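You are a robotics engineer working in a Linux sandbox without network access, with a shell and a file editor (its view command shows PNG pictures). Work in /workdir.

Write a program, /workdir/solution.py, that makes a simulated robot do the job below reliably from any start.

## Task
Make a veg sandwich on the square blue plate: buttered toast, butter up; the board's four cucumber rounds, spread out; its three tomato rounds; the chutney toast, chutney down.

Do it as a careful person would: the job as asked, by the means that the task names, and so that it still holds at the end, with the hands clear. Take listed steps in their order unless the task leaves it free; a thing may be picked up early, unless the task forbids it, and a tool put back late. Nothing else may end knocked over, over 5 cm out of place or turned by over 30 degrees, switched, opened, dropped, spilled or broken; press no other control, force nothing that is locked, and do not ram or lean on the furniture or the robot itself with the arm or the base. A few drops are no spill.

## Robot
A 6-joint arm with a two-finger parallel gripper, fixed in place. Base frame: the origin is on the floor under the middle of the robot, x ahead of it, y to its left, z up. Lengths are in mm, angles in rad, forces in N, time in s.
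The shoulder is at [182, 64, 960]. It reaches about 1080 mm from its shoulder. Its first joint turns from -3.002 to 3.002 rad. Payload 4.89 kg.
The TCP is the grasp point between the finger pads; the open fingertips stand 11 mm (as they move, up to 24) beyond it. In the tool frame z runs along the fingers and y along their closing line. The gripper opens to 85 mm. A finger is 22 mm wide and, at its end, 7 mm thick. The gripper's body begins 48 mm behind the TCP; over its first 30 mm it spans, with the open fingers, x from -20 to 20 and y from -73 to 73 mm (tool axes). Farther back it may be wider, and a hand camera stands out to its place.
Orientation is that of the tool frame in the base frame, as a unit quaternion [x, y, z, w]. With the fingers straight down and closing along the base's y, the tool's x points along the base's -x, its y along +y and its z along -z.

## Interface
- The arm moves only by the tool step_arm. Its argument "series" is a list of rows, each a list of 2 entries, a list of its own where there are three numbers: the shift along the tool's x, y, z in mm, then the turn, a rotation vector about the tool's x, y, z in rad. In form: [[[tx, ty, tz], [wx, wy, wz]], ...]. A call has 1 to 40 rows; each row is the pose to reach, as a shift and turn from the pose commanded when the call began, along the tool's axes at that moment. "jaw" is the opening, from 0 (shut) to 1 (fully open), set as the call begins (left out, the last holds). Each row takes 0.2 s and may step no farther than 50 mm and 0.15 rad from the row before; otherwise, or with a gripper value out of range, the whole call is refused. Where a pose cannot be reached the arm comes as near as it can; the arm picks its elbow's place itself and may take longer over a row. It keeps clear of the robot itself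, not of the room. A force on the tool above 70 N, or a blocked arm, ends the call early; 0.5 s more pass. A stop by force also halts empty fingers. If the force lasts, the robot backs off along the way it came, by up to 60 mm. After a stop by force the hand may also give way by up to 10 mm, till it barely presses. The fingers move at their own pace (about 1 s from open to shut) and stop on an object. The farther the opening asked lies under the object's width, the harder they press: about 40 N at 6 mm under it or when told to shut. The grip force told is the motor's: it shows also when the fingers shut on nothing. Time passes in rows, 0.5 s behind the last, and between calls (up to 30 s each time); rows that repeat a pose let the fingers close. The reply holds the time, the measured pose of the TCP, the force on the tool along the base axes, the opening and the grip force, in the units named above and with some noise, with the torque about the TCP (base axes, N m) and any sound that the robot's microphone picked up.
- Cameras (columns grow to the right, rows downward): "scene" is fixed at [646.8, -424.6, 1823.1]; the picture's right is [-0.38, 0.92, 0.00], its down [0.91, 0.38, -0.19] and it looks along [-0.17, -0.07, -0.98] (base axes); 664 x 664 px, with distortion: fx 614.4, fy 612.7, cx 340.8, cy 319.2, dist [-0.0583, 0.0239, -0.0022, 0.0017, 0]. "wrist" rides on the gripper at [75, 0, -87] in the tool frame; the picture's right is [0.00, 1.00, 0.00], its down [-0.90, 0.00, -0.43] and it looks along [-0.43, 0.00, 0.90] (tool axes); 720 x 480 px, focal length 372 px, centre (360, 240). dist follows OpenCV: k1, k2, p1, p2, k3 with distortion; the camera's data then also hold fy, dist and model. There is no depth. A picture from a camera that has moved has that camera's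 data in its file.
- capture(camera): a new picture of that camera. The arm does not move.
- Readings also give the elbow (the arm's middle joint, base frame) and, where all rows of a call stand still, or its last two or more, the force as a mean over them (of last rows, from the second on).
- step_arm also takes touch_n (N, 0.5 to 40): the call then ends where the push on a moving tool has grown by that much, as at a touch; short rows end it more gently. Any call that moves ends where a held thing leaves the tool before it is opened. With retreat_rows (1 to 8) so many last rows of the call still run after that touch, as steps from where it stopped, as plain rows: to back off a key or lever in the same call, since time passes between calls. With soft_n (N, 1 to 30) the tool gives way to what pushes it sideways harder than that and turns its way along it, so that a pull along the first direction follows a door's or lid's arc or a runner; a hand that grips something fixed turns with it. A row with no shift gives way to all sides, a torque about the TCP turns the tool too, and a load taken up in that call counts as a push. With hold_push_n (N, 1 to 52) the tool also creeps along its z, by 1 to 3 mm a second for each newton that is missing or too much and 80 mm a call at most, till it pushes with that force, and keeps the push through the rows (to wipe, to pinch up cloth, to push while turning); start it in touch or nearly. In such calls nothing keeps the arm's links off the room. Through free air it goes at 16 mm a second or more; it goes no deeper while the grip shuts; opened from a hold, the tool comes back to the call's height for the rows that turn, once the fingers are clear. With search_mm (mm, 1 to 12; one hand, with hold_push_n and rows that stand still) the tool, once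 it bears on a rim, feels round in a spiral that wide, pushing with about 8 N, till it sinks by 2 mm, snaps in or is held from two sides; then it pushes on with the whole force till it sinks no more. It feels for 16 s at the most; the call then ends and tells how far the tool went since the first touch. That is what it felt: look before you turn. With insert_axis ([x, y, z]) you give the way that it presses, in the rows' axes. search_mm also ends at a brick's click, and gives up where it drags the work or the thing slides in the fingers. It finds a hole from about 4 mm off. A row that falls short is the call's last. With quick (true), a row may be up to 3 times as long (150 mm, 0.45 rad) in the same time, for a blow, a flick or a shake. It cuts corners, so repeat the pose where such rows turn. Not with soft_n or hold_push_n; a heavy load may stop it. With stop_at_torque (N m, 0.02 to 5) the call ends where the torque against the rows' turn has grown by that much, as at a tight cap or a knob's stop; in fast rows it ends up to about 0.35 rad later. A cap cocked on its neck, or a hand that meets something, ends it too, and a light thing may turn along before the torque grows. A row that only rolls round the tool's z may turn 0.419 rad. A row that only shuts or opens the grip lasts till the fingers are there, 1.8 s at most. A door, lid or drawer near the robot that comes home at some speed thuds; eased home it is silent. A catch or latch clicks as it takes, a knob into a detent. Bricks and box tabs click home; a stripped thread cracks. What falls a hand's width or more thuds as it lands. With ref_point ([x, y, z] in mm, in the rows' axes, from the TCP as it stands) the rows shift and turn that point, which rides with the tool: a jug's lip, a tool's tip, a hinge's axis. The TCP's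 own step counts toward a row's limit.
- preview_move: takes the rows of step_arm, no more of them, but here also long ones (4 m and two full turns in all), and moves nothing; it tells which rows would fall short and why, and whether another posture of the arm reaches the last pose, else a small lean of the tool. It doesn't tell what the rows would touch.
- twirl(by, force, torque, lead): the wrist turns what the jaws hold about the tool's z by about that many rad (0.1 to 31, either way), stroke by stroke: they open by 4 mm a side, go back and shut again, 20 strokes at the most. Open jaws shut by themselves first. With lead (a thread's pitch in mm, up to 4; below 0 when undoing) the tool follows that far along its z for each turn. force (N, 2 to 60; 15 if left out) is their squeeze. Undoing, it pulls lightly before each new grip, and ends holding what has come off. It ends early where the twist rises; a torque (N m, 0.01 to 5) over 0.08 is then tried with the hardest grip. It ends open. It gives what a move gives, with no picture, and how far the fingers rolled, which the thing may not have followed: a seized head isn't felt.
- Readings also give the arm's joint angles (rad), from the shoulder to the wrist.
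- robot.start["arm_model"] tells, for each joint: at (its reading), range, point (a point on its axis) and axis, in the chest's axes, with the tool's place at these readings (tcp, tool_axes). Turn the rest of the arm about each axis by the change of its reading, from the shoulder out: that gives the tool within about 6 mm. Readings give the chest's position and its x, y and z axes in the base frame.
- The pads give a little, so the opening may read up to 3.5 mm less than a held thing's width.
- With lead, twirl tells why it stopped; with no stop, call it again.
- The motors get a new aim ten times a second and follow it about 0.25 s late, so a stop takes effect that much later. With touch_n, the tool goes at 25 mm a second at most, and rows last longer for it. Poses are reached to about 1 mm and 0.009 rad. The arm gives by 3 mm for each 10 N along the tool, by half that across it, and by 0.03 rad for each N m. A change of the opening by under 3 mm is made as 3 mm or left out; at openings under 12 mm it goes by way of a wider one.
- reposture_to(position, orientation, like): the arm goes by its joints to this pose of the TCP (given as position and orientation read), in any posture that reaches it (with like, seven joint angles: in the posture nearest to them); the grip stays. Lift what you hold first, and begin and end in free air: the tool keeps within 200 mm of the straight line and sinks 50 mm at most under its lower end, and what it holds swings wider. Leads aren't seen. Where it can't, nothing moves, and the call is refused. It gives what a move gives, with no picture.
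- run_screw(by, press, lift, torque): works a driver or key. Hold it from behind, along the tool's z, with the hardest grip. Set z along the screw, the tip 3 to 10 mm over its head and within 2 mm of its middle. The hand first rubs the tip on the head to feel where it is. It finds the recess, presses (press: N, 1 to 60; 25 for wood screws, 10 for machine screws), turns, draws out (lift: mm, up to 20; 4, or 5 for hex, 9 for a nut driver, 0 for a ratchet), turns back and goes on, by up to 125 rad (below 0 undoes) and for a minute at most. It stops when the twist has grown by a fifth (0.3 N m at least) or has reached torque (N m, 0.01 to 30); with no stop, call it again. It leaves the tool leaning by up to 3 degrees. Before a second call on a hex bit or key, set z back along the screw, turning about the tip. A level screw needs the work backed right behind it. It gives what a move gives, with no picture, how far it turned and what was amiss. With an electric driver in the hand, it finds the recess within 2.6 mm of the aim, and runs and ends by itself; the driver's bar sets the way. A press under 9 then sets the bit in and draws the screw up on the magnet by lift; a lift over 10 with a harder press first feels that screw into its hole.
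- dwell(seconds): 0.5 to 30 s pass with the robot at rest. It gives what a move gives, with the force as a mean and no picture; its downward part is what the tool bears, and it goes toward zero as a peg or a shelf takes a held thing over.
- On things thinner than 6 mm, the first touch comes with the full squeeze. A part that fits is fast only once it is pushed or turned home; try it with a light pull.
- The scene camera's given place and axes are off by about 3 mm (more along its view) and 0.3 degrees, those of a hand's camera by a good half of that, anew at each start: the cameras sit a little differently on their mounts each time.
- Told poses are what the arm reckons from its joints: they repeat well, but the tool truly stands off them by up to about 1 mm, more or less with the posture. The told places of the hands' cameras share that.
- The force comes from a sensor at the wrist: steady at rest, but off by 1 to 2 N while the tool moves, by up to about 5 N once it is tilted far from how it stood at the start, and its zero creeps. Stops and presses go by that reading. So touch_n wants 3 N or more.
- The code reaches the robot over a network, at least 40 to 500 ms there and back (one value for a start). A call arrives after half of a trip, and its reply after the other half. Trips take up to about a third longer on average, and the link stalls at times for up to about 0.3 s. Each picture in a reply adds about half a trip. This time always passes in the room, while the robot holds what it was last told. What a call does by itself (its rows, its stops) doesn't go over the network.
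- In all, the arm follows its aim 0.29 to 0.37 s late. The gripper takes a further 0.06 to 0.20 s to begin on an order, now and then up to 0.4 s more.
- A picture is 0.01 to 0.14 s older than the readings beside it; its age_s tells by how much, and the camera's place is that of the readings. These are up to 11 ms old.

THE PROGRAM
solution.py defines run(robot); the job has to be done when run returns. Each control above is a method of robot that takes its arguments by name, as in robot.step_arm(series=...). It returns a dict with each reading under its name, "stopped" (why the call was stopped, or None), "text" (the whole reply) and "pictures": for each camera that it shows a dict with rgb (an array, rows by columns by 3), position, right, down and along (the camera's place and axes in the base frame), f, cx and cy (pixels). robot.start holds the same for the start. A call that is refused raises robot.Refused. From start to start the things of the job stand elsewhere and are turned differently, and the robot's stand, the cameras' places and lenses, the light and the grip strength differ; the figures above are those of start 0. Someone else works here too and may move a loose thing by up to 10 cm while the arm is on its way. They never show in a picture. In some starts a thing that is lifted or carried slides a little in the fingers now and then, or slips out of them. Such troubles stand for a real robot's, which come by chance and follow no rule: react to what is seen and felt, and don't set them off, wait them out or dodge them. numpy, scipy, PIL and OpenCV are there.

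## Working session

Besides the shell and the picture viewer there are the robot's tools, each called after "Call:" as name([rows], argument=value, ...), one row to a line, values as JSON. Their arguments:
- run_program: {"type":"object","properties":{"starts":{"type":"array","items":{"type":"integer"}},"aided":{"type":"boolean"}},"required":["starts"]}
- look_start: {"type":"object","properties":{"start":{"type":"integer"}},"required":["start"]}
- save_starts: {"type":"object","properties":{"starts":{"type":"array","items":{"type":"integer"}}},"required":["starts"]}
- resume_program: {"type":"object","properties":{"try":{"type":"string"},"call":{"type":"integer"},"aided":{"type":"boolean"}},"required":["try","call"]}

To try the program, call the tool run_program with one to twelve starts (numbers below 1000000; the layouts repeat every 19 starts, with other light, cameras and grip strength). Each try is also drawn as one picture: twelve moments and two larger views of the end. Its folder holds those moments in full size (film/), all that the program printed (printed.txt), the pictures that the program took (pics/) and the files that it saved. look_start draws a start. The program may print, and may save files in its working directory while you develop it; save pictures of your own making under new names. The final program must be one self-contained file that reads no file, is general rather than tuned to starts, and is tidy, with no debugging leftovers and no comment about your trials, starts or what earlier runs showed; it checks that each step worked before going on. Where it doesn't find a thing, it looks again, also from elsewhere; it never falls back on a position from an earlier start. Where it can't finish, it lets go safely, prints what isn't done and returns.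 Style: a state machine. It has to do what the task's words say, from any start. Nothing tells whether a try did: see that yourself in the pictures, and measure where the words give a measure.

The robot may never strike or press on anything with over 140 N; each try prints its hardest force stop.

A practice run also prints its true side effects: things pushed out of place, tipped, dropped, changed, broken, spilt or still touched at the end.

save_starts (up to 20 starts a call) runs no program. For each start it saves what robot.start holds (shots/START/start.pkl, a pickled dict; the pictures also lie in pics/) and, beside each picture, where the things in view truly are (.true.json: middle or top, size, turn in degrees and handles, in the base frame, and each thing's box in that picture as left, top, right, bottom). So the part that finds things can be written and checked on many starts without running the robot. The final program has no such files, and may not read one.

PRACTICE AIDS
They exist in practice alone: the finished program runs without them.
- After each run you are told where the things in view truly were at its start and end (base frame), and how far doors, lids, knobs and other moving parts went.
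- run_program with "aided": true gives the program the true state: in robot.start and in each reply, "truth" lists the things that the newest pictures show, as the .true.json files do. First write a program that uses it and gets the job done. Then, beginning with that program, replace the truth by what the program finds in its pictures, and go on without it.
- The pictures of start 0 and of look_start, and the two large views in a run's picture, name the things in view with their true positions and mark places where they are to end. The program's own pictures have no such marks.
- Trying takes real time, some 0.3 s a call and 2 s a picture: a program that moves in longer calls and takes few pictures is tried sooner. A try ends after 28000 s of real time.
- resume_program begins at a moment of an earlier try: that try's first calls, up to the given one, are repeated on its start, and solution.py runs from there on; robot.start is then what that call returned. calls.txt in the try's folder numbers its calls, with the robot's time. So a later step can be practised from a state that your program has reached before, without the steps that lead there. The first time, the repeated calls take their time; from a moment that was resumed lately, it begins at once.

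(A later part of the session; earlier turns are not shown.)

```bash
cd /workdir; wc -l dev/*.py solution.py
```

```text
    22 dev/e_round.py
    24 dev/e_scene.py
    38 dev/explore_base.py
    31 dev/off.py
   235 dev/p1_arm.py
    63 dev/p2_view.py
   168 dev/p3_fit.py
   134 dev/p4_find.py
   217 dev/p5_room.py
   398 dev/p6_job.py
    44 dev/t_collect.py
    16 dev/t_jaw.py
    27 dev/t_jaw2.py
    54 dev/t_main.py
    29 dev/t_pinch.py
    35 dev/t_pinch2.py
    21 dev/t_squeeze.py
    41 dev/t_toast.py
  1279 solution.py
  2876 total
```

```bash
cd /workdir; cat dev/p1_arm.py dev/p2_view.py
```

```text
import itertools
from dataclasses import dataclass, field, replace
from enum import Enum, auto

import cv2
import numpy as np
from scipy import ndimage, optimize
from scipy.spatial.transform import Rotation

UP = np.array([0.0, 0.0, 1.0])

# The hand, in tool axes (mm).
FULL_GAP = 85.0
FINGER_WIDTH = 22.0
FINGER_THICK = 7.0
CAMERA_PLACE = np.array([75.0, 0.0, -87.0])


class Trouble(Exception):
    """A step did not work."""


# ------------------------------------------------------------------ geometry

def unit(v):
    v = np.asarray(v, float)
    return v / np.linalg.norm(v, axis=-1, keepdims=True)


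def heading(angle):
    angle = np.asarray(angle, float)
    return np.stack([np.cos(angle), np.sin(angle), np.zeros_like(angle)], axis=-1)


def bearing(v):
    return float(np.arctan2(v[1], v[0]))


def level(v):
    return np.asarray(v, float) * [1.0, 1.0, 0.0]


def wrap(angle, period=2 * np.pi):
    return (angle + period / 2) % period - period / 2


def angle_between(a, b):
    return np.arccos(np.clip(np.sum(unit(a) * unit(b), axis=-1), -1, 1))


def turn(axis, angle):
    return Rotation.from_rotvec(unit(axis) * angle).as_matrix()


def axes_from(z, y):
    """Axes (as columns) with the given z, and with y as near to the given one as can be."""
    z, y = np.broadcast_arrays(unit(z), np.asarray(y, float))
    x = unit(np.cross(y, z))
    return np.stack([x, np.cross(z, x), z], axis=-1)


def tip_reach(gap):
    """How far the fingertips stand beyond the TCP at an opening."""
    return np.interp(gap, [0, 13, 25, 41, 50, 60, 72, 85], [24.3, 24.3, 24.0, 22.3, 21.0, 18.8, 15.6, 11.0])


def hand_points(gap):
    """Points on the outside of fingers, knuckles, body and camera, in tool axes."""
    tip, half = tip_reach(gap), gap / 2
    outline = [(half + FINGER_THICK, tip, 11), (half + 10, tip - 20, 11), (half + 16, tip - 36, 12),
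               (half + 32, tip - 51, 14), (64 + gap / 9, -64 - gap / 4, 20), (45, -150, 45)]
    points = [(sx * w, sy * y, z) for y, z, w in outline for sx in (-1, 1) for sy in (-1, 1)]
    box = [CAMERA_PLACE + corner for corner in itertools.product((-22, 22), (-25, 25), (-30, 12))]
    return np.vstack([points, box])


# ----------------------------------------------------------------------- arm

class Kinematics:
    """The six-joint arm in closed form, with its lengths taken from the robot's own model."""

    def __init__(self, start):
        model = start["arm_model"]
        point, axis = np.array(model["point"]), np.array(model["axis"])
        side = axis[1]

        def across(v):
            return np.linalg.norm(v - side * (v @ side))

        self.base = np.array(start["chest position"]) + point[0]
        self.upper = across(point[3] - point[1])
        self.fore = across(point[4] - point[3])
        self.offset = (point[5] - point[0]) @ side
        self.neck = abs((point[6] - point[5]) @ axis[5])
        self.tool = (np.array(model["tcp"]) - point[5]) @ axis[6]
        self.limits = np.delete(np.array(model["range"]), 2, axis=0)

    def solve(self, p, z):
        """The first five joints for TCPs and tool directions; also the wrist's middle axis and the spare reach."""
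        p, z = np.broadcast_arrays(np.asarray(p, float), np.asarray(z, float))
        centre = p - self.tool * z - self.base
        radius = np.maximum(np.hypot(centre[..., 0], centre[..., 1]), self.offset + 1)
        swing = np.arctan2(centre[..., 1], centre[..., 0]) - np.arcsin(self.offset / radius)
        out, side = heading(swing), heading(swing + np.pi / 2)
        bend = np.arccos(np.clip(np.sum(z * side, -1), -1, 1))
        pitch = np.arctan2(-np.sum(z * out, -1), -z[..., 2]) + np.pi / 2
        neck = np.sin(pitch)[..., None] * out + np.cos(pitch)[..., None] * UP
        wrist = centre - self.neck * neck
        r, h = np.sum(wrist * out, -1), wrist[..., 2]
        span = np.hypot(r, h)
        cosine = (span ** 2 - self.upper ** 2 - self.fore ** 2) / (2 * self.upper * self.fore)
        elbow = np.arccos(np.clip(cosine, -1, 1))
        shoulder = np.arctan2(r, h) - np.arctan2(self.fore * np.sin(elbow), self.upper + self.fore * np.cos(elbow))
        joints = np.stack([swing, shoulder, elbow, shoulder + elbow + np.pi / 2 - pitch, bend], -1)
        return joints, neck, self.upper + self.fore - span

    def roll(self, p, R):
        """The last joint's angle for poses."""
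        z, x = R[..., 2], R[..., 0]
        neck = self.solve(p, z)[1]
        return np.arctan2(-np.sum(x * np.cross(z, neck), -1), -np.sum(x * neck, -1))

    def rolled(self, p, z, roll):
        """The tool's axes for a direction and an angle of the last joint."""
        neck = self.solve(p, z)[1]
        roll = np.asarray(roll, float)[..., None]
        x = -neck * np.cos(roll) - np.cross(z, neck) * np.sin(roll)
        return np.stack([x, np.cross(z, x), np.broadcast_to(z, x.shape)], axis=-1)

    def reaches(self, p, R, spare=6.0):
        """Which poses the arm reaches, clear of its limits and of the wrist's dead point."""
        joints, _, left = self.solve(p, R[..., 2])
        inside = np.all((joints > self.limits[:5, 0] + 0.05) & (joints < self.limits[:5, 1] - 0.05), -1)
        return (inside & (left > spare) & (np.sin(joints[..., 4]) > 0.3)
                & (np.abs(self.roll(p, R)) < self.limits[5, 1] - 0.06))

    def wrist_points(self, p, R):
        """The middles of the wrist's housings."""
        joints, neck, _ = self.solve(p, R[..., 2])
        side = heading(joints[..., 0] + np.pi / 2)
        centre = p - self.tool * R[..., 2]
        first = centre - self.neck * neck
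        return np.stack([centre + 70 * R[..., 2], centre, first, first - self.offset * side], axis=-2)


class Arm:
    """Moves the tool along straight lines and keeps the newest readings."""

    ROW_SHIFT, ROW_TURN, ROWS = 40.0, 0.135, 40

    def __init__(self, robot):
        self.robot = robot
        self.kin = Kinematics(robot.start)
        self.read(robot.start)
        self.asked = self.gap
        self.camera_error = 0.0

    def read(self, reply):
        self.p = np.array(reply["position"], float)
        self.R = Rotation.from_quat(reply["orientation"]).as_matrix()
        self.gap = float(reply["finger_gap"])
        self.grip = float(reply["grip_force"])
        self.force = np.array(reply["ft_force"], float)
        self.stopped = reply["stopped"]

    def path(self, start, end, shift=ROW_SHIFT, rotation=ROW_TURN):
        """Poses along a straight line, rolling the way that the last joint allows."""
        (p0, R0), (p1, R1) = start, end
        roll0, roll1 = self.kin.roll(p0, R0), self.kin.roll(p1, R1)
        count = max(1, int(np.ceil(np.linalg.norm(p1 - p0) / shift)))
        while True:
            t = np.linspace(0, 1, count + 1)[:, None]
            p = p0 + t * (p1 - p0)
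            R = self.kin.rolled(p, unit(R0[:, 2] + t * (R1[:, 2] - R0[:, 2])), roll0 + t[:, 0] * (roll1 - roll0))
            steps = Rotation.from_matrix(np.swapaxes(R[:-1], 1, 2) @ R[1:]).magnitude()
            if steps.max() <= rotation or count > 200:
                return list(zip(p[1:], R[1:]))
            count = int(count * steps.max() / rotation) + 1

    def follow(self, poses, gap=None, touch=None):
        """Runs through poses; tells whether a call was stopped on the way."""
        options = {} if touch is None else {"touch_n": touch}
        if gap is not None and gap != self.asked:
            options["jaw"] = float(np.clip(gap / FULL_GAP, 0, 1))
            self.asked = gap
        for first in range(0, len(poses), self.ROWS):
            rows = [[(self.R.T @ (p - self.p)).tolist(), Rotation.from_matrix(self.R.T @ R).as_rotvec().tolist()]
                    for p, R in poses[first:first + self.ROWS]]
            self.read(self.robot.step_arm(series=rows, **options))
            if self.stopped:
                return True
        return False

    def through(self, poses, gap=None, touch=None, shift=ROW_SHIFT, rotation=ROW_TURN):
        corners = [(self.p, self.R)] + [(np.asarray(p, float), R) for p, R in poses]
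        legs = [self.path(a, b, shift, rotation) for a, b in zip(corners, corners[1:])]
        return self.follow(sum(legs, []), gap, touch)

    def move(self, p, R=None, **how):
        return self.through([(p, self.R if R is None else R)], **how)

    def set_gap(self, gap):
        rows = 1 + int(abs(gap - self.gap) / 20)
        self.follow([(self.p, self.R)] * rows, gap)

    def mean_grip(self, limit):
        """The grip force, read again while it is too near to limit to tell which side it is on."""
        readings = [self.grip]
        while len(readings) < 4 and np.mean(readings) > 0.3 and abs(np.mean(readings) - limit) < 0.5 / len(readings) ** 0.5:
            self.read(self.robot.dwell(seconds=0.5))
            readings.append(self.grip)
        return np.mean(readings)

    def pinch(self, widest, narrowest, force):
        """Feels for a soft thing's width and holds it with a light force; tells whether there was one.

        The jaws crush what is a millimetre wider than the opening asked, and they make no small moves,
        so they close again and again, each time a little farther.
        """
        asked = widest
        while asked > narrowest:
            self.set_gap(asked)
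            gap, grip = self.gap, self.mean_grip(force)
            if grip > force:
                return True
            self.set_gap(asked + 4.5)
            asked = asked - 0.25 if grip > 0.3 else min(asked - 0.25, gap - 0.55)
        return False

    def picture(self, camera="wrist"):
        view = View(self.robot.capture(camera=camera)["pictures"][camera])
        if camera == "wrist":
            view.place += self.camera_error * self.R[:, 2]
            hide_hand(view, self.p, self.R, self.gap)
        return view


# ------------------------------------------------------------------- cameras

class View:
    """A picture with its camera's geometry."""

    def __init__(self, picture):
        self.rgb = np.asarray(picture["rgb"])
        self.place = np.array(picture["position"], float)
        self.axes = np.array([picture["right"], picture["down"], picture["along"]], float)
        self.matrix = np.array([[picture["f"], 0, picture["cx"]],
                                [0, picture.get("fy", picture["f"]), picture["cy"]], [0, 0, 1]], float)
        self.dist = np.array(picture.get("dist", np.zeros(5)), float)
        self.smooth = cv2.GaussianBlur(self.rgb.astype(np.float32), (0, 0), 0.7)
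        self.clear = np.ones(self.rgb.shape[:2], np.uint8)

    def hide(self, points, margin=4):
        """Marks the part of the picture that a convex body covers."""
        hull = cv2.convexHull(np.round(self.project(points)).astype(np.int32))
        cv2.fillConvexPoly(self.clear, hull, 0)
        cv2.polylines(self.clear, [hull], True, 0, 2 * margin)

    def colours(self, points):
        """The colours at a grid of points, and which of the points are in sight."""
        pixels = self.project(points).astype(np.float32)
        return (cv2.remap(self.smooth, pixels, None, cv2.INTER_LINEAR),
                cv2.remap(self.clear, pixels, None, cv2.INTER_NEAREST) > 0)

    def grain(self, point):
        """The size of a pixel at a point."""
        return (point - self.place) @ self.axes[2] / self.matrix[0, 0]

    def project(self, points):
        q = (np.asarray(points, float) - self.place) @ self.axes.T
        depth = np.maximum(q[..., 2], 1.0)
        x, y = np.clip(q[..., 0] / depth, -2, 2), np.clip(q[..., 1] / depth, -2, 2)
        k1, k2, p1, p2, k3 = self.dist
        r2 = x * x + y * y
        radial = 1 + r2 * (k1 + r2 * (k2 + r2 * k3))
        u = x * radial + 2 * p1 * x * y + p2 * (r2 + 2 * x * x)
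        v = y * radial + p1 * (r2 + 2 * y * y) + 2 * p2 * x * y
        return np.stack([u, v], -1) * self.matrix.diagonal()[:2] + self.matrix[:2, 2] - 0.5

    def rays(self, pixels):
        pixels = np.asarray(pixels, float) + 0.5
        xy = cv2.undistortPoints(pixels.reshape(-1, 1, 2), self.matrix, self.dist).reshape(-1, 2)
        return unit(np.column_stack([xy, np.ones(len(xy))]) @ self.axes).reshape(*pixels.shape[:-1], 3)

    def on_plane(self, pixels, height):
        rays = self.rays(pixels)
        return self.place + rays * ((height - self.place[2]) / np.minimum(rays[..., 2:], -0.05))


def hide_hand(view, p, R, gap):
    """Masks the fingers in a picture."""
    tip, half = tip_reach(gap), gap / 2
    sections = [(half, half + FINGER_THICK, tip, 11), (half, half + 13, tip - 38, 12),
                (half - 8, half + 30, tip - 44, 15), (4, 75, -62, 20)]
    for side in (-1, 1):
        for pair in zip(sections, sections[1:]):
            corners = [(x, side * y, z) for inner, outer, z, w in pair for x in (-w, w) for y in (inner, outer)]
            view.hide(p + np.array(corners) @ R.T)
```

```bash
cd /workdir; cat dev/p3_fit.py dev/p4_find.py
```

```text
# ------------------------------------------------------------ fitting shapes

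@dataclass(frozen=True)
class Kind:
    """A flat thing: its measures, and the mixes of red, green and blue that fall off across its outline."""

    name: str
    length: float
    width: float
    thick: float
    corner: float
    edges: tuple
    wall: float = 0.0
    bevel: float = 0.0


PLATE = Kind("plate", 150, 150, 9, 4, ((-1, 0, 1),), wall=8)
BOARD = Kind("board", 290, 160, 12, 4, ((0, 1, 0), (0.6, 0, -0.6)), wall=11)
TOAST = Kind("toast", 105, 105, 13, 14, ((1, 0, -1), (0, 1, 0)), wall=11)
CRUST = Kind("top crust", 100, 13, 0, 2, ((0.7, 0.7, -0.7),))
RACK = Kind("rack", 100, 110, 48, 5, ())
CUCUMBER = Kind("cucumber", 41, 41, 7, 20.5, ((0.3, 0.7, 0),), bevel=1.3)
TOMATO = Kind("tomato", 44, 44, 8, 22, ((1, 0, 0), (1, -1, 0)), wall=6, bevel=0.5)


@dataclass
class Slab:
    """Where a flat thing is: the middle of its upper face, and its axes with z out of that face."""

    kind: Kind
    top: np.ndarray
    R: np.ndarray = field(default_factory=lambda: np.eye(3))
    score: float = 0.0

    @property
    def normal(self):
        return self.R[:, 2]

    @property
    def middle(self):
        return self.top - self.normal * self.kind.thick / 2

    @property
    def tilt(self):
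        return float(angle_between(self.normal, UP))

    def outside(self, points):
        """How far points lie outside the outline, along the face."""
        kind = self.kind
        over = np.abs((points - self.top) @ self.R[:, :2]) - [kind.length / 2, kind.width / 2] + kind.corner
        return np.linalg.norm(np.maximum(over, 0), axis=-1) + np.minimum(over.max(-1), 0) - kind.corner


def yawed(angle):
    return turn(UP, angle)


def outline(kind):
    """Points along a thing's outline and the outward directions there, in its own plane."""
    if kind.corner * 2 >= kind.length:
        out = heading(np.arange(48) * np.pi / 24)[:, :2]
        return out * (kind.corner - kind.bevel), out
    points, out = [], []
    for normal in ((1, 0), (0, 1), (-1, 0), (0, -1)):
        half = np.array([kind.length, kind.width]) / 2
        along = np.array([-normal[1], normal[0]])
        span = abs(half @ along) - kind.corner - 1
        for s in np.linspace(-span, span, int(np.clip(span / 2, 6, 24))):
            points.append(half * normal + s * along)
            out.append(normal)
    return np.array(points), np.array(out, float)


def edge_offsets(view, kind, points, across, reach):
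    """For each point, how far off along `across` the outline shows, and how clearly (0 to 1)."""
    step = max(0.25, view.grain(points.mean(0)) / 2)
    count = int(reach / step) + 4
    s = np.arange(-count, count + 1) * step
    colour, seen = view.colours(points[:, None] + s[:, None] * across[:, None])
    inner, outer = colour[:, :-6], colour[:, 6:]
    fall = ((inner - outer) @ np.array(kind.edges, np.float32).T).max(-1)
    contrast = fall / ((inner + outer).max(-1) / 2 + 30) * (seen[:, :-6] & seen[:, 6:])
    peak = (fall[:, 1:-1] >= fall[:, :-2]) & (fall[:, 1:-1] > fall[:, 2:])
    clarity = np.tanh(np.maximum(contrast[:, 1:-1], 0) / 0.2) * peak
    best = np.argmax(clarity * fall[:, 1:-1] * np.exp(-(s[4:-4] / reach) ** 2), axis=1)
    rows = np.arange(len(points))
    before, at, after = (fall[rows, best + k] for k in range(3))
    fine = np.clip(0.5 * (before - after) / np.minimum(before - 2 * at + after, -1e-6), -0.5, 0.5)
    return s[4:-4][best] + fine * step, clarity[rows, best], seen[:, count]


def fit(views, guess, reach, shift=(20, 20, 20), tilt=0.3, stretch=0.02):
    """Moves a slab until its outline lies on the edges in the views; shift, tilt and stretch tell how far it may."""
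    kind = guess.kind
    flat, out = outline(kind)
    top, R, moved = guess.top.astype(float), guess.R, np.zeros(9)
    slack = np.array([*shift, tilt, tilt, 0.5, stretch, stretch, stretch * (kind.corner * 2 >= kind.length)]) + 1e-6
    for span in np.r_[np.geomspace(reach, 1.2, 7), 1.2]:
        local = flat @ (np.eye(2) + [[moved[6], moved[8]], [moved[8], moved[7]]])
        rim, outward = top + local @ R[:, :2].T, out @ R[:, :2].T
        rows, offsets, weights, shown = [], [], [], []
        for view in views:
            wall = np.flatnonzero(np.sum((view.place - rim) * outward, -1) > 0) if kind.wall else []
            index = np.r_[np.arange(len(rim)), wall].astype(int)
            points = np.vstack([rim, rim[wall] - R[:, 2] * kind.wall])
            across = unit(np.cross(np.cross(R[:, 2], outward[index]), view.place - points))
            offset, clarity, seen = edge_offsets(view, kind, points, across, max(span, 1.5 * view.grain(top)))
            a, xy = across @ R, flat[index]
            rows.append(np.column_stack([a, np.cross(points - top, across) @ R, a[:, :2] * xy,
                                         a[:, 0] * xy[:, 1] + a[:, 1] * xy[:, 0]]))
            offsets.append(offset)
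            weights.append(clarity / max(1.0, view.grain(top)) ** 2)
            hit = clarity * (np.abs(offset) < max(1.0, view.grain(top)))
            np.maximum.at(hit, index, hit.copy())
            shown.append(hit[:len(rim)][seen[:len(rim)]])
        rows, offsets, weights = np.vstack(rows), np.concatenate(offsets), np.concatenate(weights)
        change = np.zeros(9)
        for _ in range(5):
            w = weights / (1 + ((offsets - rows @ change) / (0.35 * span)) ** 2) ** 2 / 4
            change = np.linalg.solve((rows.T * w) @ rows + np.diag(slack ** -2.0),
                                     (rows.T * w) @ offsets - moved / slack ** 2)
        top, R, moved = top + R @ change[:3], R @ Rotation.from_rotvec(change[3:6]).as_matrix(), moved + change
    shown = np.concatenate(shown)
    return Slab(kind, top, R, float(shown.sum() / max(len(shown), 0.6 * len(flat) * len(views))))


def match_faces(views, guess):
    """Lifts and tilts a round's face until its seed pattern is the same in two views; also tells how alike."""
    steps = np.arange(-20, 20.1, 0.5)
    plane = np.stack(np.meshgrid(steps, steps), -1)
    inside = np.linalg.norm(plane, axis=-1) < 19
    mask = inside.astype(np.float32)
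    sight = unit(sum(unit(view.place - guess.top) for view in views))
    aside = unit(np.cross(sight, views[1].place - views[0].place))

    def pose(x):
        return guess.top + sight * x[0], guess.R @ Rotation.from_rotvec([x[1] / 20, x[2] / 20, 0]).as_matrix()

    def pattern(view, points, blur):
        green = view.colours(points)[0][..., 1] * mask
        near, far = (cv2.GaussianBlur(green, (0, 0), size)[inside] / cv2.GaussianBlur(mask, (0, 0), size)[inside]
                     for size in (blur, 2.5 * blur))
        return unit(near - far + 1e-6)

    def misfit(x, blur):
        top, R = pose(x)
        points = top + plane @ R[:, :2].T
        return pattern(views[0], points + aside * x[3], blur) - pattern(views[1], points - aside * x[3], blur)

    x = np.zeros(4)
    for blur in (4.0, 1.5):
        for _ in range(6):
            error = misfit(x, blur)
            slope = np.column_stack([(misfit(x + step, blur) - misfit(x - step, blur)) / 0.6 for step in 0.3 * np.eye(4)])
            x -= np.clip(np.linalg.solve(slope.T @ slope + 1e-4 * np.eye(4), slope.T @ error), -3, 3)
    return Slab(guess.kind, *pose(x), 1 - np.sum(misfit(x, 1.5) ** 2) / 2)


def fit_round(views, guess):
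    """Fits a round: its outline roughly, its face's plane by the seed pattern, then its outline in that plane."""
    leans = [np.eye(3)] + [turn(heading(way), 0.5) for way in np.arange(6) * np.pi / 3]
    fits = [fit(views, Slab(guess.kind, guess.top, lean), 7.0, (10, 10, 6)) for lean in leans]
    rough = max(fits, key=lambda found: found.score - 0.03 * found.tilt)
    starts = (rough, Slab(guess.kind, rough.top))
    faces = [match_faces(pair, start) for pair in itertools.combinations(views, 2) for start in starts]
    face = max(faces, key=lambda found: found.score)
    found = fit(views, face, 3.0, (5, 5, 0), tilt=0)
    return replace(found, score=found.score * face.score ** 2)
# ------------------------------------------------------------ finding things

def ramp(value, low, high):
    return np.clip((value - low) / (high - low), 0, 1)


def ratios(colour):
    """The logarithms of red over green and of green over blue."""
    red, green, blue = np.moveaxis(np.log(colour + 10.0), -1, 0)
    return red - green, green - blue


def plate_blue(colour):
    warm, yellow = ratios(colour)
    return ramp(-warm - yellow, 0.22, 0.5) * ramp(-yellow, 0.08, 0.22)


def pale_wood(colour):
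    warm, yellow = ratios(colour)
    return ramp(warm, -0.03, 0.04) * ramp(-warm, -0.38, -0.28) * ramp(yellow, 0.08, 0.18) * ramp(-yellow, -0.7, -0.55)


def table_brown(colour):
    warm, yellow = ratios(colour)
    return ramp(warm, 0.25, 0.35) * ramp(-yellow, -0.7, -0.55)


def crust_orange(colour):
    warm, yellow = ratios(colour)
    return ramp(warm, 0.15, 0.28) * ramp(-warm, -0.8, -0.6) * ramp(yellow, 0.35, 0.55) * colour[..., 1]


def cucumber_green(colour):
    warm, yellow = ratios(colour)
    green = ramp(-warm, -0.02, 0.08) * ramp(yellow, 0.04, 0.16) * ramp(-yellow, -0.9, -0.65)
    return np.maximum(green, 0.45 * ramp(colour.min(-1), 200, 235))


def tomato_red(colour):
    return np.maximum(colour[..., 0] - 0.75 * colour[..., 1], 0) * ramp(ratios(colour)[0], 0.2, 0.4)


class Chart:
    """A square of the room seen from above, as a grid of cells."""

    def __init__(self, middle, reach, cell):
        self.cell = cell
        steps = np.arange(-reach, reach + cell / 2, cell)
        self.points = level(middle) + np.stack([*np.meshgrid(steps, steps), np.zeros((len(steps),) * 2)], -1)

    def index(self, points):
        cells = np.round((np.asarray(points)[..., :2] - self.points[0, 0, :2]) / self.cell).astype(int)
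        cells = np.clip(cells, 0, len(self.points) - 1)
        return cells[..., 1], cells[..., 0]

    def paint(self, views, height, measure):
        """The mean over the views of a colour measure in a level plane, and how many views see each cell."""
        total, count = np.zeros((2, *self.points.shape[:2]), np.float32)
        for view in views:
            colour, seen = view.colours(self.points + UP * height)
            total += measure(colour) * seen
            count += seen
        return total / np.maximum(count, 1), count

    def stencil(self, slab, inner, outer):
        """A kernel that averages the cells between two distances from a slab's outline."""
        reach = np.ceil((np.hypot(slab.kind.length, slab.kind.width) / 2 + max(outer, 0)) / self.cell) * self.cell
        distance = slab.outside(Chart(slab.top, reach, self.cell).points)
        kernel = ((distance > inner) & (distance <= outer)).astype(np.float32)
        return kernel / kernel.sum()

    def peaks(self, score, apart, least):
        """The cells of the best scores, best first."""
        highest = ndimage.maximum_filter(score, size=int(2 * apart / self.cell) + 1)
        found = []
        for cell in sorted(zip(*np.nonzero((score == highest) & (score > least))), key=lambda cell: -score[cell]):
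            if all(np.hypot(*np.subtract(cell, other)) * self.cell > apart for other in found):
                found.append(cell)
        return found


def find_boxes(views, kind, measure, middle, reach, height, least=0.3):
    """Level slabs that stand out from their surroundings by a colour measure, best first."""
    chart = Chart(middle, reach, 2.5 if kind.width < 50 else 4.0)
    image = chart.paint(views, height, measure)[0]
    image = image / max(1.0, np.percentile(image, 99.8))
    yaws = np.arange(0, np.pi / 2 if kind.length == kind.width else np.pi, np.pi / 30)
    band = -15 if kind is PLATE else -np.inf
    scores = []
    for yaw in yaws:
        slab = Slab(kind, np.zeros(3), yawed(yaw))
        inside, around = (cv2.filter2D(image, -1, chart.stencil(slab, *edges), borderType=cv2.BORDER_CONSTANT)
                          for edges in ((band, 0), (2, 14)))
        scores.append(inside - around)
    best, score = np.argmax(scores, 0), np.max(scores, 0)
    return [Slab(kind, chart.points[cell] + UP * height, yawed(yaws[best[cell]]), float(score[cell]))
            for cell in chart.peaks(score, 35, least)]


def find_rounds(views, kind, middle, reach, height):
    """Places that look like a round in at least one view, likeliest first."""
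    chart = Chart(middle, reach, 2.0)
    measure = tomato_red if kind is TOMATO else cucumber_green
    ring = np.round(heading(np.arange(12) * np.pi / 6)[:, :2] * (kind.corner + 8) / chart.cell).astype(int)
    disc = chart.stencil(Slab(kind, np.zeros(3)), -np.inf, -5)
    scores = []
    for view in views:
        image, seen = chart.paint([view], height, measure)
        inside, soft = cv2.filter2D(image, -1, disc), cv2.GaussianBlur(image, (0, 0), 1.2)
        around = np.sort([np.roll(soft, tuple(step), (0, 1)) for step in ring], axis=0)[-3]
        contrast = inside - around
        if kind is TOMATO:
            table = np.percentile(image[(image > 20) & (seen > 0)], 60) if (image > 20).any() else 0
            contrast = np.minimum(contrast, inside - 0.8 * table) / (0.8 * table + 10)
        whole = cv2.erode(seen, np.ones((23, 23))) > 0
        scores.append(np.where(whole, np.minimum(ndimage.maximum_filter(contrast, 3), 1.0), np.nan))
    scores = np.ma.masked_invalid(scores)
    score = ((scores.max(0) + scores.mean(0)) / 2).filled(0)
    score = cv2.GaussianBlur(score.astype(np.float32), (0, 0), 1.0)
    return [Slab(kind, chart.points[cell] + UP * height, score=float(score[cell])) for cell in chart.peaks(score, 25, 0.12)]


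def sight_plate(view):
    """The plate in one picture with nothing known of the room; its size in the picture gives its height."""
    labels, count = ndimage.label(ndimage.binary_closing(plate_blue(view.smooth) * view.clear > 0.6, iterations=2))
    found = []
    for label in 1 + np.flatnonzero(np.bincount(labels.ravel(), minlength=count + 1)[1:] > 1200):
        hull = cv2.convexHull(np.argwhere(labels == label)[:, ::-1].astype(np.float32))[:, 0]
        corners = view.on_plane(hull, view.place[2] - 1000) - view.place
        (x, y), sides, angle = cv2.minAreaRect(corners[:, :2].astype(np.float32))
        if max(sides) < 1.15 * min(sides):
            top = view.place + np.array([x, y, -1000]) * PLATE.length / np.mean(sides)
            found.append(fit([view], Slab(PLATE, top, yawed(np.radians(angle))), 6.0, tilt=0, stretch=0))
    return max((plate for plate in found if plate.score > 0.6), key=lambda plate: plate.score, default=None)
```

```bash
cd /workdir; cat dev/p5_room.py dev/t_main.py dev/build.sh dev/off.py
```

```text
# ------------------------------------------------------------------ the room

PLATE_RIM, PLATE_DEPTH = 7.0, 4.0
CLUTTER_HEIGHT = 60.0
HOUSING = 62.0


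class Relief:
    """The height of whatever stands at each spot, widened by a margin."""

    def __init__(self, chart, height, margin):
        steps = np.arange(-int(margin / chart.cell), int(margin / chart.cell) + 1) * chart.cell
        disc = np.hypot(*np.meshgrid(steps, steps)) <= margin
        self.chart, self.height = chart, cv2.dilate(height.astype(np.float32), disc.astype(np.uint8))

    def at(self, points):
        return self.height[self.chart.index(points)]

    def clearance(self, p, R, points):
        """How high the lowest of the tool's points stays over it, for each pose."""
        world = p[..., None, :] + points @ np.swapaxes(R, -1, -2)
        return np.min(world[..., 2] - self.at(world), axis=-1)


class Room:
    """The table and what is known to stand on it."""

    def __init__(self, plate):
        self.plate, self.table = plate, plate.top[2] - PLATE.thick
        self.board = self.rack = self.clutter = None
        self.toasts, self.loose, self.stack = [], [], []

    def things(self):
        return [slab for slab in (self.plate, self.board, self.rack, *self.toasts, *self.loose, *self.stack) if slab]

    def map_clutter(self, views):
        """Notes where something unknown hides the table top."""
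        chart = Chart(self.board.top, 600, 4.0)
        wood, seen = chart.paint(views, self.table, table_brown)
        bare = ndimage.binary_opening(ndimage.binary_closing(wood > 0.3, iterations=2), iterations=2)
        top = np.zeros(bare.shape, np.uint8)
        cv2.fillConvexPoly(top, cv2.convexHull(np.argwhere(bare)[:, ::-1].astype(np.int32)), 1)
        top = ndimage.binary_erosion(top, iterations=3)
        covered = ndimage.binary_fill_holes(top & (seen > 0) & ~bare & ~self.near_known(chart))
        self.clutter = (chart, ndimage.binary_opening(covered, iterations=2) & ~self.near_known(chart), top)

    def near_known(self, chart):
        return np.any([slab.outside(chart.points + UP * slab.top[2]) < (45 if slab.kind is RACK else 12)
                       for slab in self.things()], axis=0)

    def on_table(self, points):
        chart, _, top = self.clutter
        return top[chart.index(points)]

    def heights(self, chart, without=None):
        height = np.full(chart.points.shape[:2], float(self.table))
        if self.clutter:
            known, covered, _ = self.clutter
            height += CLUTTER_HEIGHT * covered[known.index(chart.points)]
        for slab in self.things():
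            if slab is not without:
                face = (slab.top - chart.points) @ slab.normal / slab.normal[2]
                outside = slab.outside(chart.points + face[..., None] * UP)
                if slab.kind is PLATE:
                    face = face - PLATE_DEPTH * (outside < -PLATE_RIM)
                height = np.where(outside < slab.kind.thick * np.tan(slab.tilt), np.maximum(height, face), height)
        return height

    def relief(self, middle, reach, cell, margin, without=None):
        chart = Chart(middle, reach, cell)
        return Relief(chart, self.heights(chart, without), margin)

    def rough_relief(self):
        return self.relief(self.plate.top, 800, 6.0, 24.0)

    def move_plate(self, plate):
        """Notes the plate's new place; what lies on it has gone along."""
        old = self.plate
        spin = yawed(wrap(bearing(plate.R[:, 0]) - bearing(old.R[:, 0]), np.pi / 2))
        self.plate = Slab(PLATE, plate.top, spin @ old.R if plate.tilt == old.tilt else plate.R)
        for slab in self.stack:
            slab.top, slab.R = plate.top + spin @ (slab.top - old.top), spin @ slab.R


# ------------------------------------------------------------------ planning

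def leaning(leans, ways=12):
    """Tool directions: straight down, and leaning by these angles all round."""
    around = heading(np.arange(ways) * 2 * np.pi / ways)
    return np.vstack([-UP] + [around * np.sin(lean) - UP * np.cos(lean) for lean in leans])


def orientations(directions, count):
    return axes_from(directions[:, None], heading(np.arange(count) * 2 * np.pi / count)[None]).reshape(-1, 3, 3)


def rolling(arm, p, R):
    return np.abs(arm.kin.roll(p, R) - arm.kin.roll(arm.p, arm.R))


def finger_points(narrow, wide):
    """Points on the fingers' ends and backs as they go between two openings, in tool axes."""
    points = []
    for gap in (narrow, wide):
        for y, back in ((0, 0), (FINGER_THICK / 2, 0), (FINGER_THICK, 0), (8.5, 10), (10, 20), (13, 28), (16, 36)):
            points += [(x, side * (gap / 2 + y), tip_reach(gap) - back)
                       for x in np.linspace(-0.5, 0.5, 5) * FINGER_WIDTH for side in (-1, 1)]
    return np.array(points)


def plan_look(arm, room, target, distance, baseline, across=None, facing=UP):
    """Two tool poses of one orientation from which the hand camera sees target from either side."""
    relief, hand = room.rough_relief(), hand_points(FULL_GAP)
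    R = orientations(leaning((0.2, 0.4, 0.6, 0.8)), 36)
    ahead = np.repeat([0.2, 0.33, 0.46], len(R))
    R = np.tile(R, (3, 1, 1))
    sight = R[..., 2] * np.cos(ahead)[:, None] - R[..., 0] * np.sin(ahead)[:, None]
    for farther in (1.0, 1.25, 1.6):
        middle = target - distance * farther * sight - R @ CAMERA_PLACE
        p = middle + np.array([-0.5, 0.5])[:, None, None] * baseline * R[..., 1]
        good = np.all(arm.kin.reaches(p, R, spare=12) & (relief.clearance(p, R, hand) > 25), axis=0)
        if good.any():
            cost = angle_between(-sight, facing) + 0.5 * angle_between(R[..., 2], -UP) + 0.08 * rolling(arm, middle, R)
            if across is not None:
                cost += 2 * np.linalg.norm(np.cross(R[..., 1], across), axis=-1)
            best = np.argmin(np.where(good, cost, np.inf))
            return sorted(p[:, best], key=lambda place: np.linalg.norm(place - arm.p)), R[best]
    raise Trouble("there is no place to look from")


def plan_grip(arm, room, piece, tried):
    """The tool pose and the opening with which the pads cover most of a round's rim and touch nothing else."""
    kind, middle, normal = piece.kind, piece.middle, piece.normal
    narrow, wide = kind.width - 2, kind.width + 10
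    R = orientations(leaning((0.15, 0.3, 0.45, 0.6, 0.75), 16), 36)
    R = R[np.abs(R[..., 1] @ normal) < 0.17]
    R = R[arm.kin.reaches(middle - R[..., 2] * (tip_reach(narrow) - 5), R, spare=2)]
    aside, deep = (a.ravel() for a in np.meshgrid(np.arange(-8, 8.1, 2.0), np.arange(-1, 11, 1.0)))
    R, aside, deep = np.repeat(R, len(aside), axis=0), np.tile(aside, len(R)), np.tile(deep, len(R))
    tips = middle + R[..., 0] * aside[:, None] + R[..., 2] * deep[:, None]
    p = tips - R[..., 2] * tip_reach(narrow)

    across = unit(R[..., 1] - (R[..., 1] @ normal)[:, None] * normal) * kind.corner
    rim = middle + np.linspace(-0.43, 0.43, 7)[:, None] * kind.thick * normal
    covers = []
    for side in (-1, 1):
        on_pad = (rim + (side * across - tips)[:, None]) @ R
        covers.append(ramp(np.minimum(FINGER_WIDTH / 2 - 1.5 - np.abs(on_pad[..., 0]), -on_pad[..., 2]), 0, 2).mean(-1))
    cover = np.min(covers, axis=0)
    keep = (cover > 0.2) & (cover < 0.9)
    p, R, cover, aside = p[keep], R[keep], cover[keep], aside[keep]

    fingers = finger_points(narrow, wide)
    close, roomy = (room.relief(middle, 90, 1.0, margin, piece).clearance(p, R, fingers) for margin in (1.5, 5.0))
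    body = room.relief(middle, 240, 4.0, 12.0, piece).clearance(p, R, hand_points(wide)[8:])
    good = (close > 1.2) & (body > 4) & arm.kin.reaches(p, R) & arm.kin.reaches(p - 40 * R[..., 2], R)
    if not good.any():
        raise Trouble(f"no grip reaches a {kind.name} round")
    merit = (np.minimum(cover, 0.65) + 0.15 * (roomy > 1.2) + 0.1 * ramp(body, 4, 20) - 0.008 * np.abs(aside)
             - 0.25 * angle_between(R[..., 2], -UP) - 0.25 * angle_between(R[..., 2], -normal)
             - 0.6 * np.abs(R[..., 1] @ normal) - 0.02 * rolling(arm, p, R))
    for y in tried:
        merit -= 0.2 * (np.abs(R[..., 1] @ y) > 0.9)
    best = np.argmax(np.where(good, merit, -np.inf))
    return p[best], R[best], wide


def plan_release(arm, room, held, spot):
    """The tool pose that lays a round, given in tool axes, on a spot; its fingers clear of the neighbours."""
    kind = held.kind
    pitch = np.clip(np.arctan2(held.normal[0], -held.normal[2]), -0.55, 0.55)
    R = orientations(-UP[None], 48) @ turn([0, 1, 0], pitch * (abs(pitch) > 0.12))
    p = spot + UP * (kind.thick / 2 + 1.0) - R @ held.middle
    fingers = finger_points(kind.width - 1, kind.width + 6)
    clearances = np.array([room.relief(spot, 90, 1.0, margin).clearance(p, R, fingers) for margin in (1.0, 2.5, 4.0, 6.0)])
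    lift = np.maximum(0, 1.0 - clearances)
    p = p + UP * lift[0][:, None]
    body = room.relief(spot, 240, 4.0, 12.0).clearance(p, R, hand_points(kind.width + 6)[8:])
    good = (body > 4) & arm.kin.reaches(p, R) & arm.kin.reaches(p + 40 * UP, R)
    if not good.any():
        raise Trouble(f"no pose lays a {kind.name} round down")
    best = np.argmin(np.where(good, lift.sum(0) + lift[0] + 0.5 * rolling(arm, p, R), np.inf))
    return p[best], R[best]


GRIP_DEPTH = 20.0
TOAST_GAP, TOAST_RELEASE = 12.0, 40.0


def toast_points():
    """Points on a toast in the hand, in tool axes."""
    near = tip_reach(TOAST_GAP) - GRIP_DEPTH
    return np.array(list(itertools.product((-52, 0, 52), (-6.5, 6.5), (near, near + 52, near + TOAST.length))))


def plan_laying(spot, forward, side, slopes):
    """Tool poses that lay a toast round spot: far edge down, the lower finger down, the lower finger out.

    side tells whether the tool's y is to point up (1) or down (-1).
    """
    first, second = (axes_from(forward * np.cos(slope) - UP * np.sin(slope), UP * side) for slope in slopes)
    far_edge = spot + forward * (TOAST.length / 2 - 4)
    set_down = far_edge + first @ [0, side * TOAST.thick / 2, GRIP_DEPTH - TOAST.length - tip_reach(TOAST_GAP)]
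    fingertip = spot + 3 * UP - forward * (TOAST.length / 2 - GRIP_DEPTH + 9)
    lowered = fingertip + second @ [0, side * (TOAST_RELEASE / 2 + FINGER_THICK), -tip_reach(TOAST_RELEASE)]
    return [(set_down, first), (lowered, second), (lowered - 22 * forward + 2 * UP, second)]


def laying_clearance(arm, room, poses):
    """How far the hand and the wrist keep from everything while a toast is laid."""
    p, R = (np.array(part) for part in zip(*poses))
    if not arm.kin.reaches(p, R).all():
        return -np.inf
    hand = np.vstack([finger_points(TOAST_RELEASE, TOAST_RELEASE)[40:70], hand_points(TOAST_RELEASE)[4:]])
    wrist = arm.kin.wrist_points(p, R)
    return min(room.relief(room.plate.top, 420, 2.0, 6.0).clearance(p[1:], R[1:], hand).min(),
               np.min(wrist[..., 2] - HOUSING - room.rough_relief().at(wrist)))
import pickle,time as _time
_LOG=[];_PICS=[]
def _fmt(v):
    if isinstance(v,Slab): return f'{v.kind.name[:5]}{np.round(v.middle,1).tolist()} t{np.degrees(v.tilt):.0f} y{np.degrees(bearing(v.R[:,0])):.0f} s{v.score:.2f}'
    if isinstance(v,View): return ''
    if isinstance(v,np.ndarray): return str(np.round(v,2).tolist())
    if isinstance(v,dict): return '{'+' '.join(f'{k}={_fmt(x)}' for k,x in v.items())+'}'
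    if isinstance(v,(list,tuple)): return '['+', '.join(map(_fmt,v))+']'
    if isinstance(v,(float,np.floating)): return f'{v:.2f}'
    return str(v)
class _Spy:
    def __init__(s,robot): s.r=robot; s.start=robot.start; s.Refused=robot.Refused; s.n=0; s.last=robot.start; s.truth=None; s.state=''
    def __getattr__(s,name):
        def call(**k):
            rep=getattr(s.r,name)(**k); s.n+=1
            if name=='capture':
                s.truth=rep.get('truth')
                _PICS.append(dict(tag=s.state,cam=k['camera'],pic=rep['pictures'][k['camera']],truth=s.truth,p=np.array(s.last['position']),R=Rotation.from_quat(s.last['orientation']).as_matrix(),gap=s.last['finger_gap'],n=s.n))
            elif 'position' in rep:
                s.last=rep
                if rep['stopped']: _LOG.append(f'      #{s.n} stopped: {rep["stopped"]} F={rep["ft_force"]} p={rep["position"]}')
                if rep['grip_force']>7: _LOG.append(f'      #{s.n} GRIP {rep["grip_force"]} gap {rep["finger_gap"]}')
                if rep.get('sound') or 'thud' in rep['text']: _LOG.append(f'      #{s.n} SOUND {rep["text"][-200:]}')
            return rep
        return call
def run(robot,prepare=None):
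    spy=_Spy(robot); job=Sandwich(spy)
    def note(**k):
        o='    '+' '.join(f'{a}={_fmt(v)}' for a,v in k.items() if not isinstance(v,View))
        for v in k.values():
            if isinstance(v,Slab) and spy.truth and v.top[2]>500:
                T=[t for t in spy.truth if v.kind.name.split()[-1].replace('crust','toast') in t['name'] and 'tilt' in t]
                c=v.middle-UP*52.5*(v.kind is CRUST)
                if T:
                    t=min(T,key=lambda t:np.linalg.norm(t['centre']-c)); o+=f'  <err {np.round(c-t["centre"],1).tolist()} t{t["tilt"]:.0f} y{t["yaw"]:.0f}>'
        _LOG.append(o)
    job.note=note
    for st in State:
        name=st.name.lower()
        if hasattr(job,name):
            def wrapped(f=getattr(job,name),name=name):
                spy.state=name
                if name!='choose': _LOG.append(f'#{spy.n} {name} (pic {len(_PICS)})')
                try: r=f()
                except Trouble as e:
                    _LOG.append(f'  !! TROUBLE {e}'); raise
                if name=='survey':
                    m=job.room; note(table=m.table,cam=job.arm.camera_error); note(plate=m.plate); note(board=m.board); note(toasts=m.toasts); note(loose=[f'{x.kind.name[0]}{np.round(x.top[:2]).astype(int).tolist()}{x.score:.2f}' for x in m.loose])
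                return r
            setattr(job,name,wrapped)
    try: job.run()
    finally:
        open('log.txt','w').write('\n'.join(_LOG)+'\n'); pickle.dump(_PICS,open('data.pkl','wb'))
        print('troubles:',[l[13:] for l in _LOG if '!! TROUBLE' in l])
#!/bin/bash
# usage: build.sh [test file]   (without a test file: all parts)
cd /workdir
python3 - "$@" <<'PY'
import sys,glob
parts=sorted(glob.glob('dev/p[0-9]_*.py'))
if len(sys.argv)>1:
    keep=sys.argv[2] if len(sys.argv)>2 else '123456789'
    parts=[p for p in parts if p[5] in keep]+[sys.argv[1]]
open('solution.py','w').write('\n\n\n'.join(open(p).read().strip('\n') for p in parts)+'\n')
PY
python3 -c "import ast;ast.parse(open('/workdir/solution.py').read())" && wc -l solution.py
import pickle,glob,sys,json,time
for f in sorted(glob.glob('/workdir/dev/p[0-9]_*.py')): exec(compile(open(f).read(),f,'exec'))
def load(pat):
    return pickle.load(open(sorted(glob.glob(f'/workdir/runs/{pat}/data.pkl'))[-1],'rb'))
def grid(ims,cols,path='/tmp/m.png',scale=1):
    h=max(i.shape[0] for i in ims); w=max(i.shape[1] for i in ims)
    ims=[np.pad(i if i.ndim==3 else np.dstack([i]*3),((0,h-i.shape[0]),(0,w-i.shape[1]),(0,0))) for i in ims]
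    while len(ims)%cols: ims.append(ims[0]*0)
    g=np.vstack([np.hstack(ims[i:i+cols]) for i in range(0,len(ims),cols)])
    if scale!=1: g=cv2.resize(g,None,fx=scale,fy=scale,interpolation=cv2.INTER_AREA if scale<1 else cv2.INTER_CUBIC)
    cv2.imwrite(path,g[...,::-1])
def crop(v,p,r,im=None):
    im=v.rgb if im is None else im
    u=np.round(v.project(p)).astype(int)
    return np.pad(im,((r,r),(r,r))+((0,0),)*(im.ndim-2))[max(u[1],0):u[1]+2*r,max(u[0],0):u[0]+2*r]
def shot(n):
    s=pickle.load(open(f'/workdir/shots/{n}/start.pkl','rb'))
    T=json.load(open(f'/workdir/shots/{n}/pics/000_scene.true.json'))
    return s,(T if isinstance(T,list) else T['things'])
def mk(d):
    v=View(d['pic'])
    if d['tag']!='scene' and 'gap' in d: hide_hand(v,d['p'],d['R'],d['gap'])
    return v
def draw(v,s,im=None,col=(255,255,0),k=1):
    im=v.rgb.copy() if im is None else im
    f,_=outline(s.kind)
    for dz in (0,s.kind.thick):
        for u in v.project(s.top+f@s.R[:,:2].T-s.normal*dz):
            x,y=np.round((u+0.5)*k-0.5).astype(int)
            if 0<=x<im.shape[1] and 0<=y<im.shape[0]: im[y,x]=col if dz==0 else (0,255,255)
    return im
```

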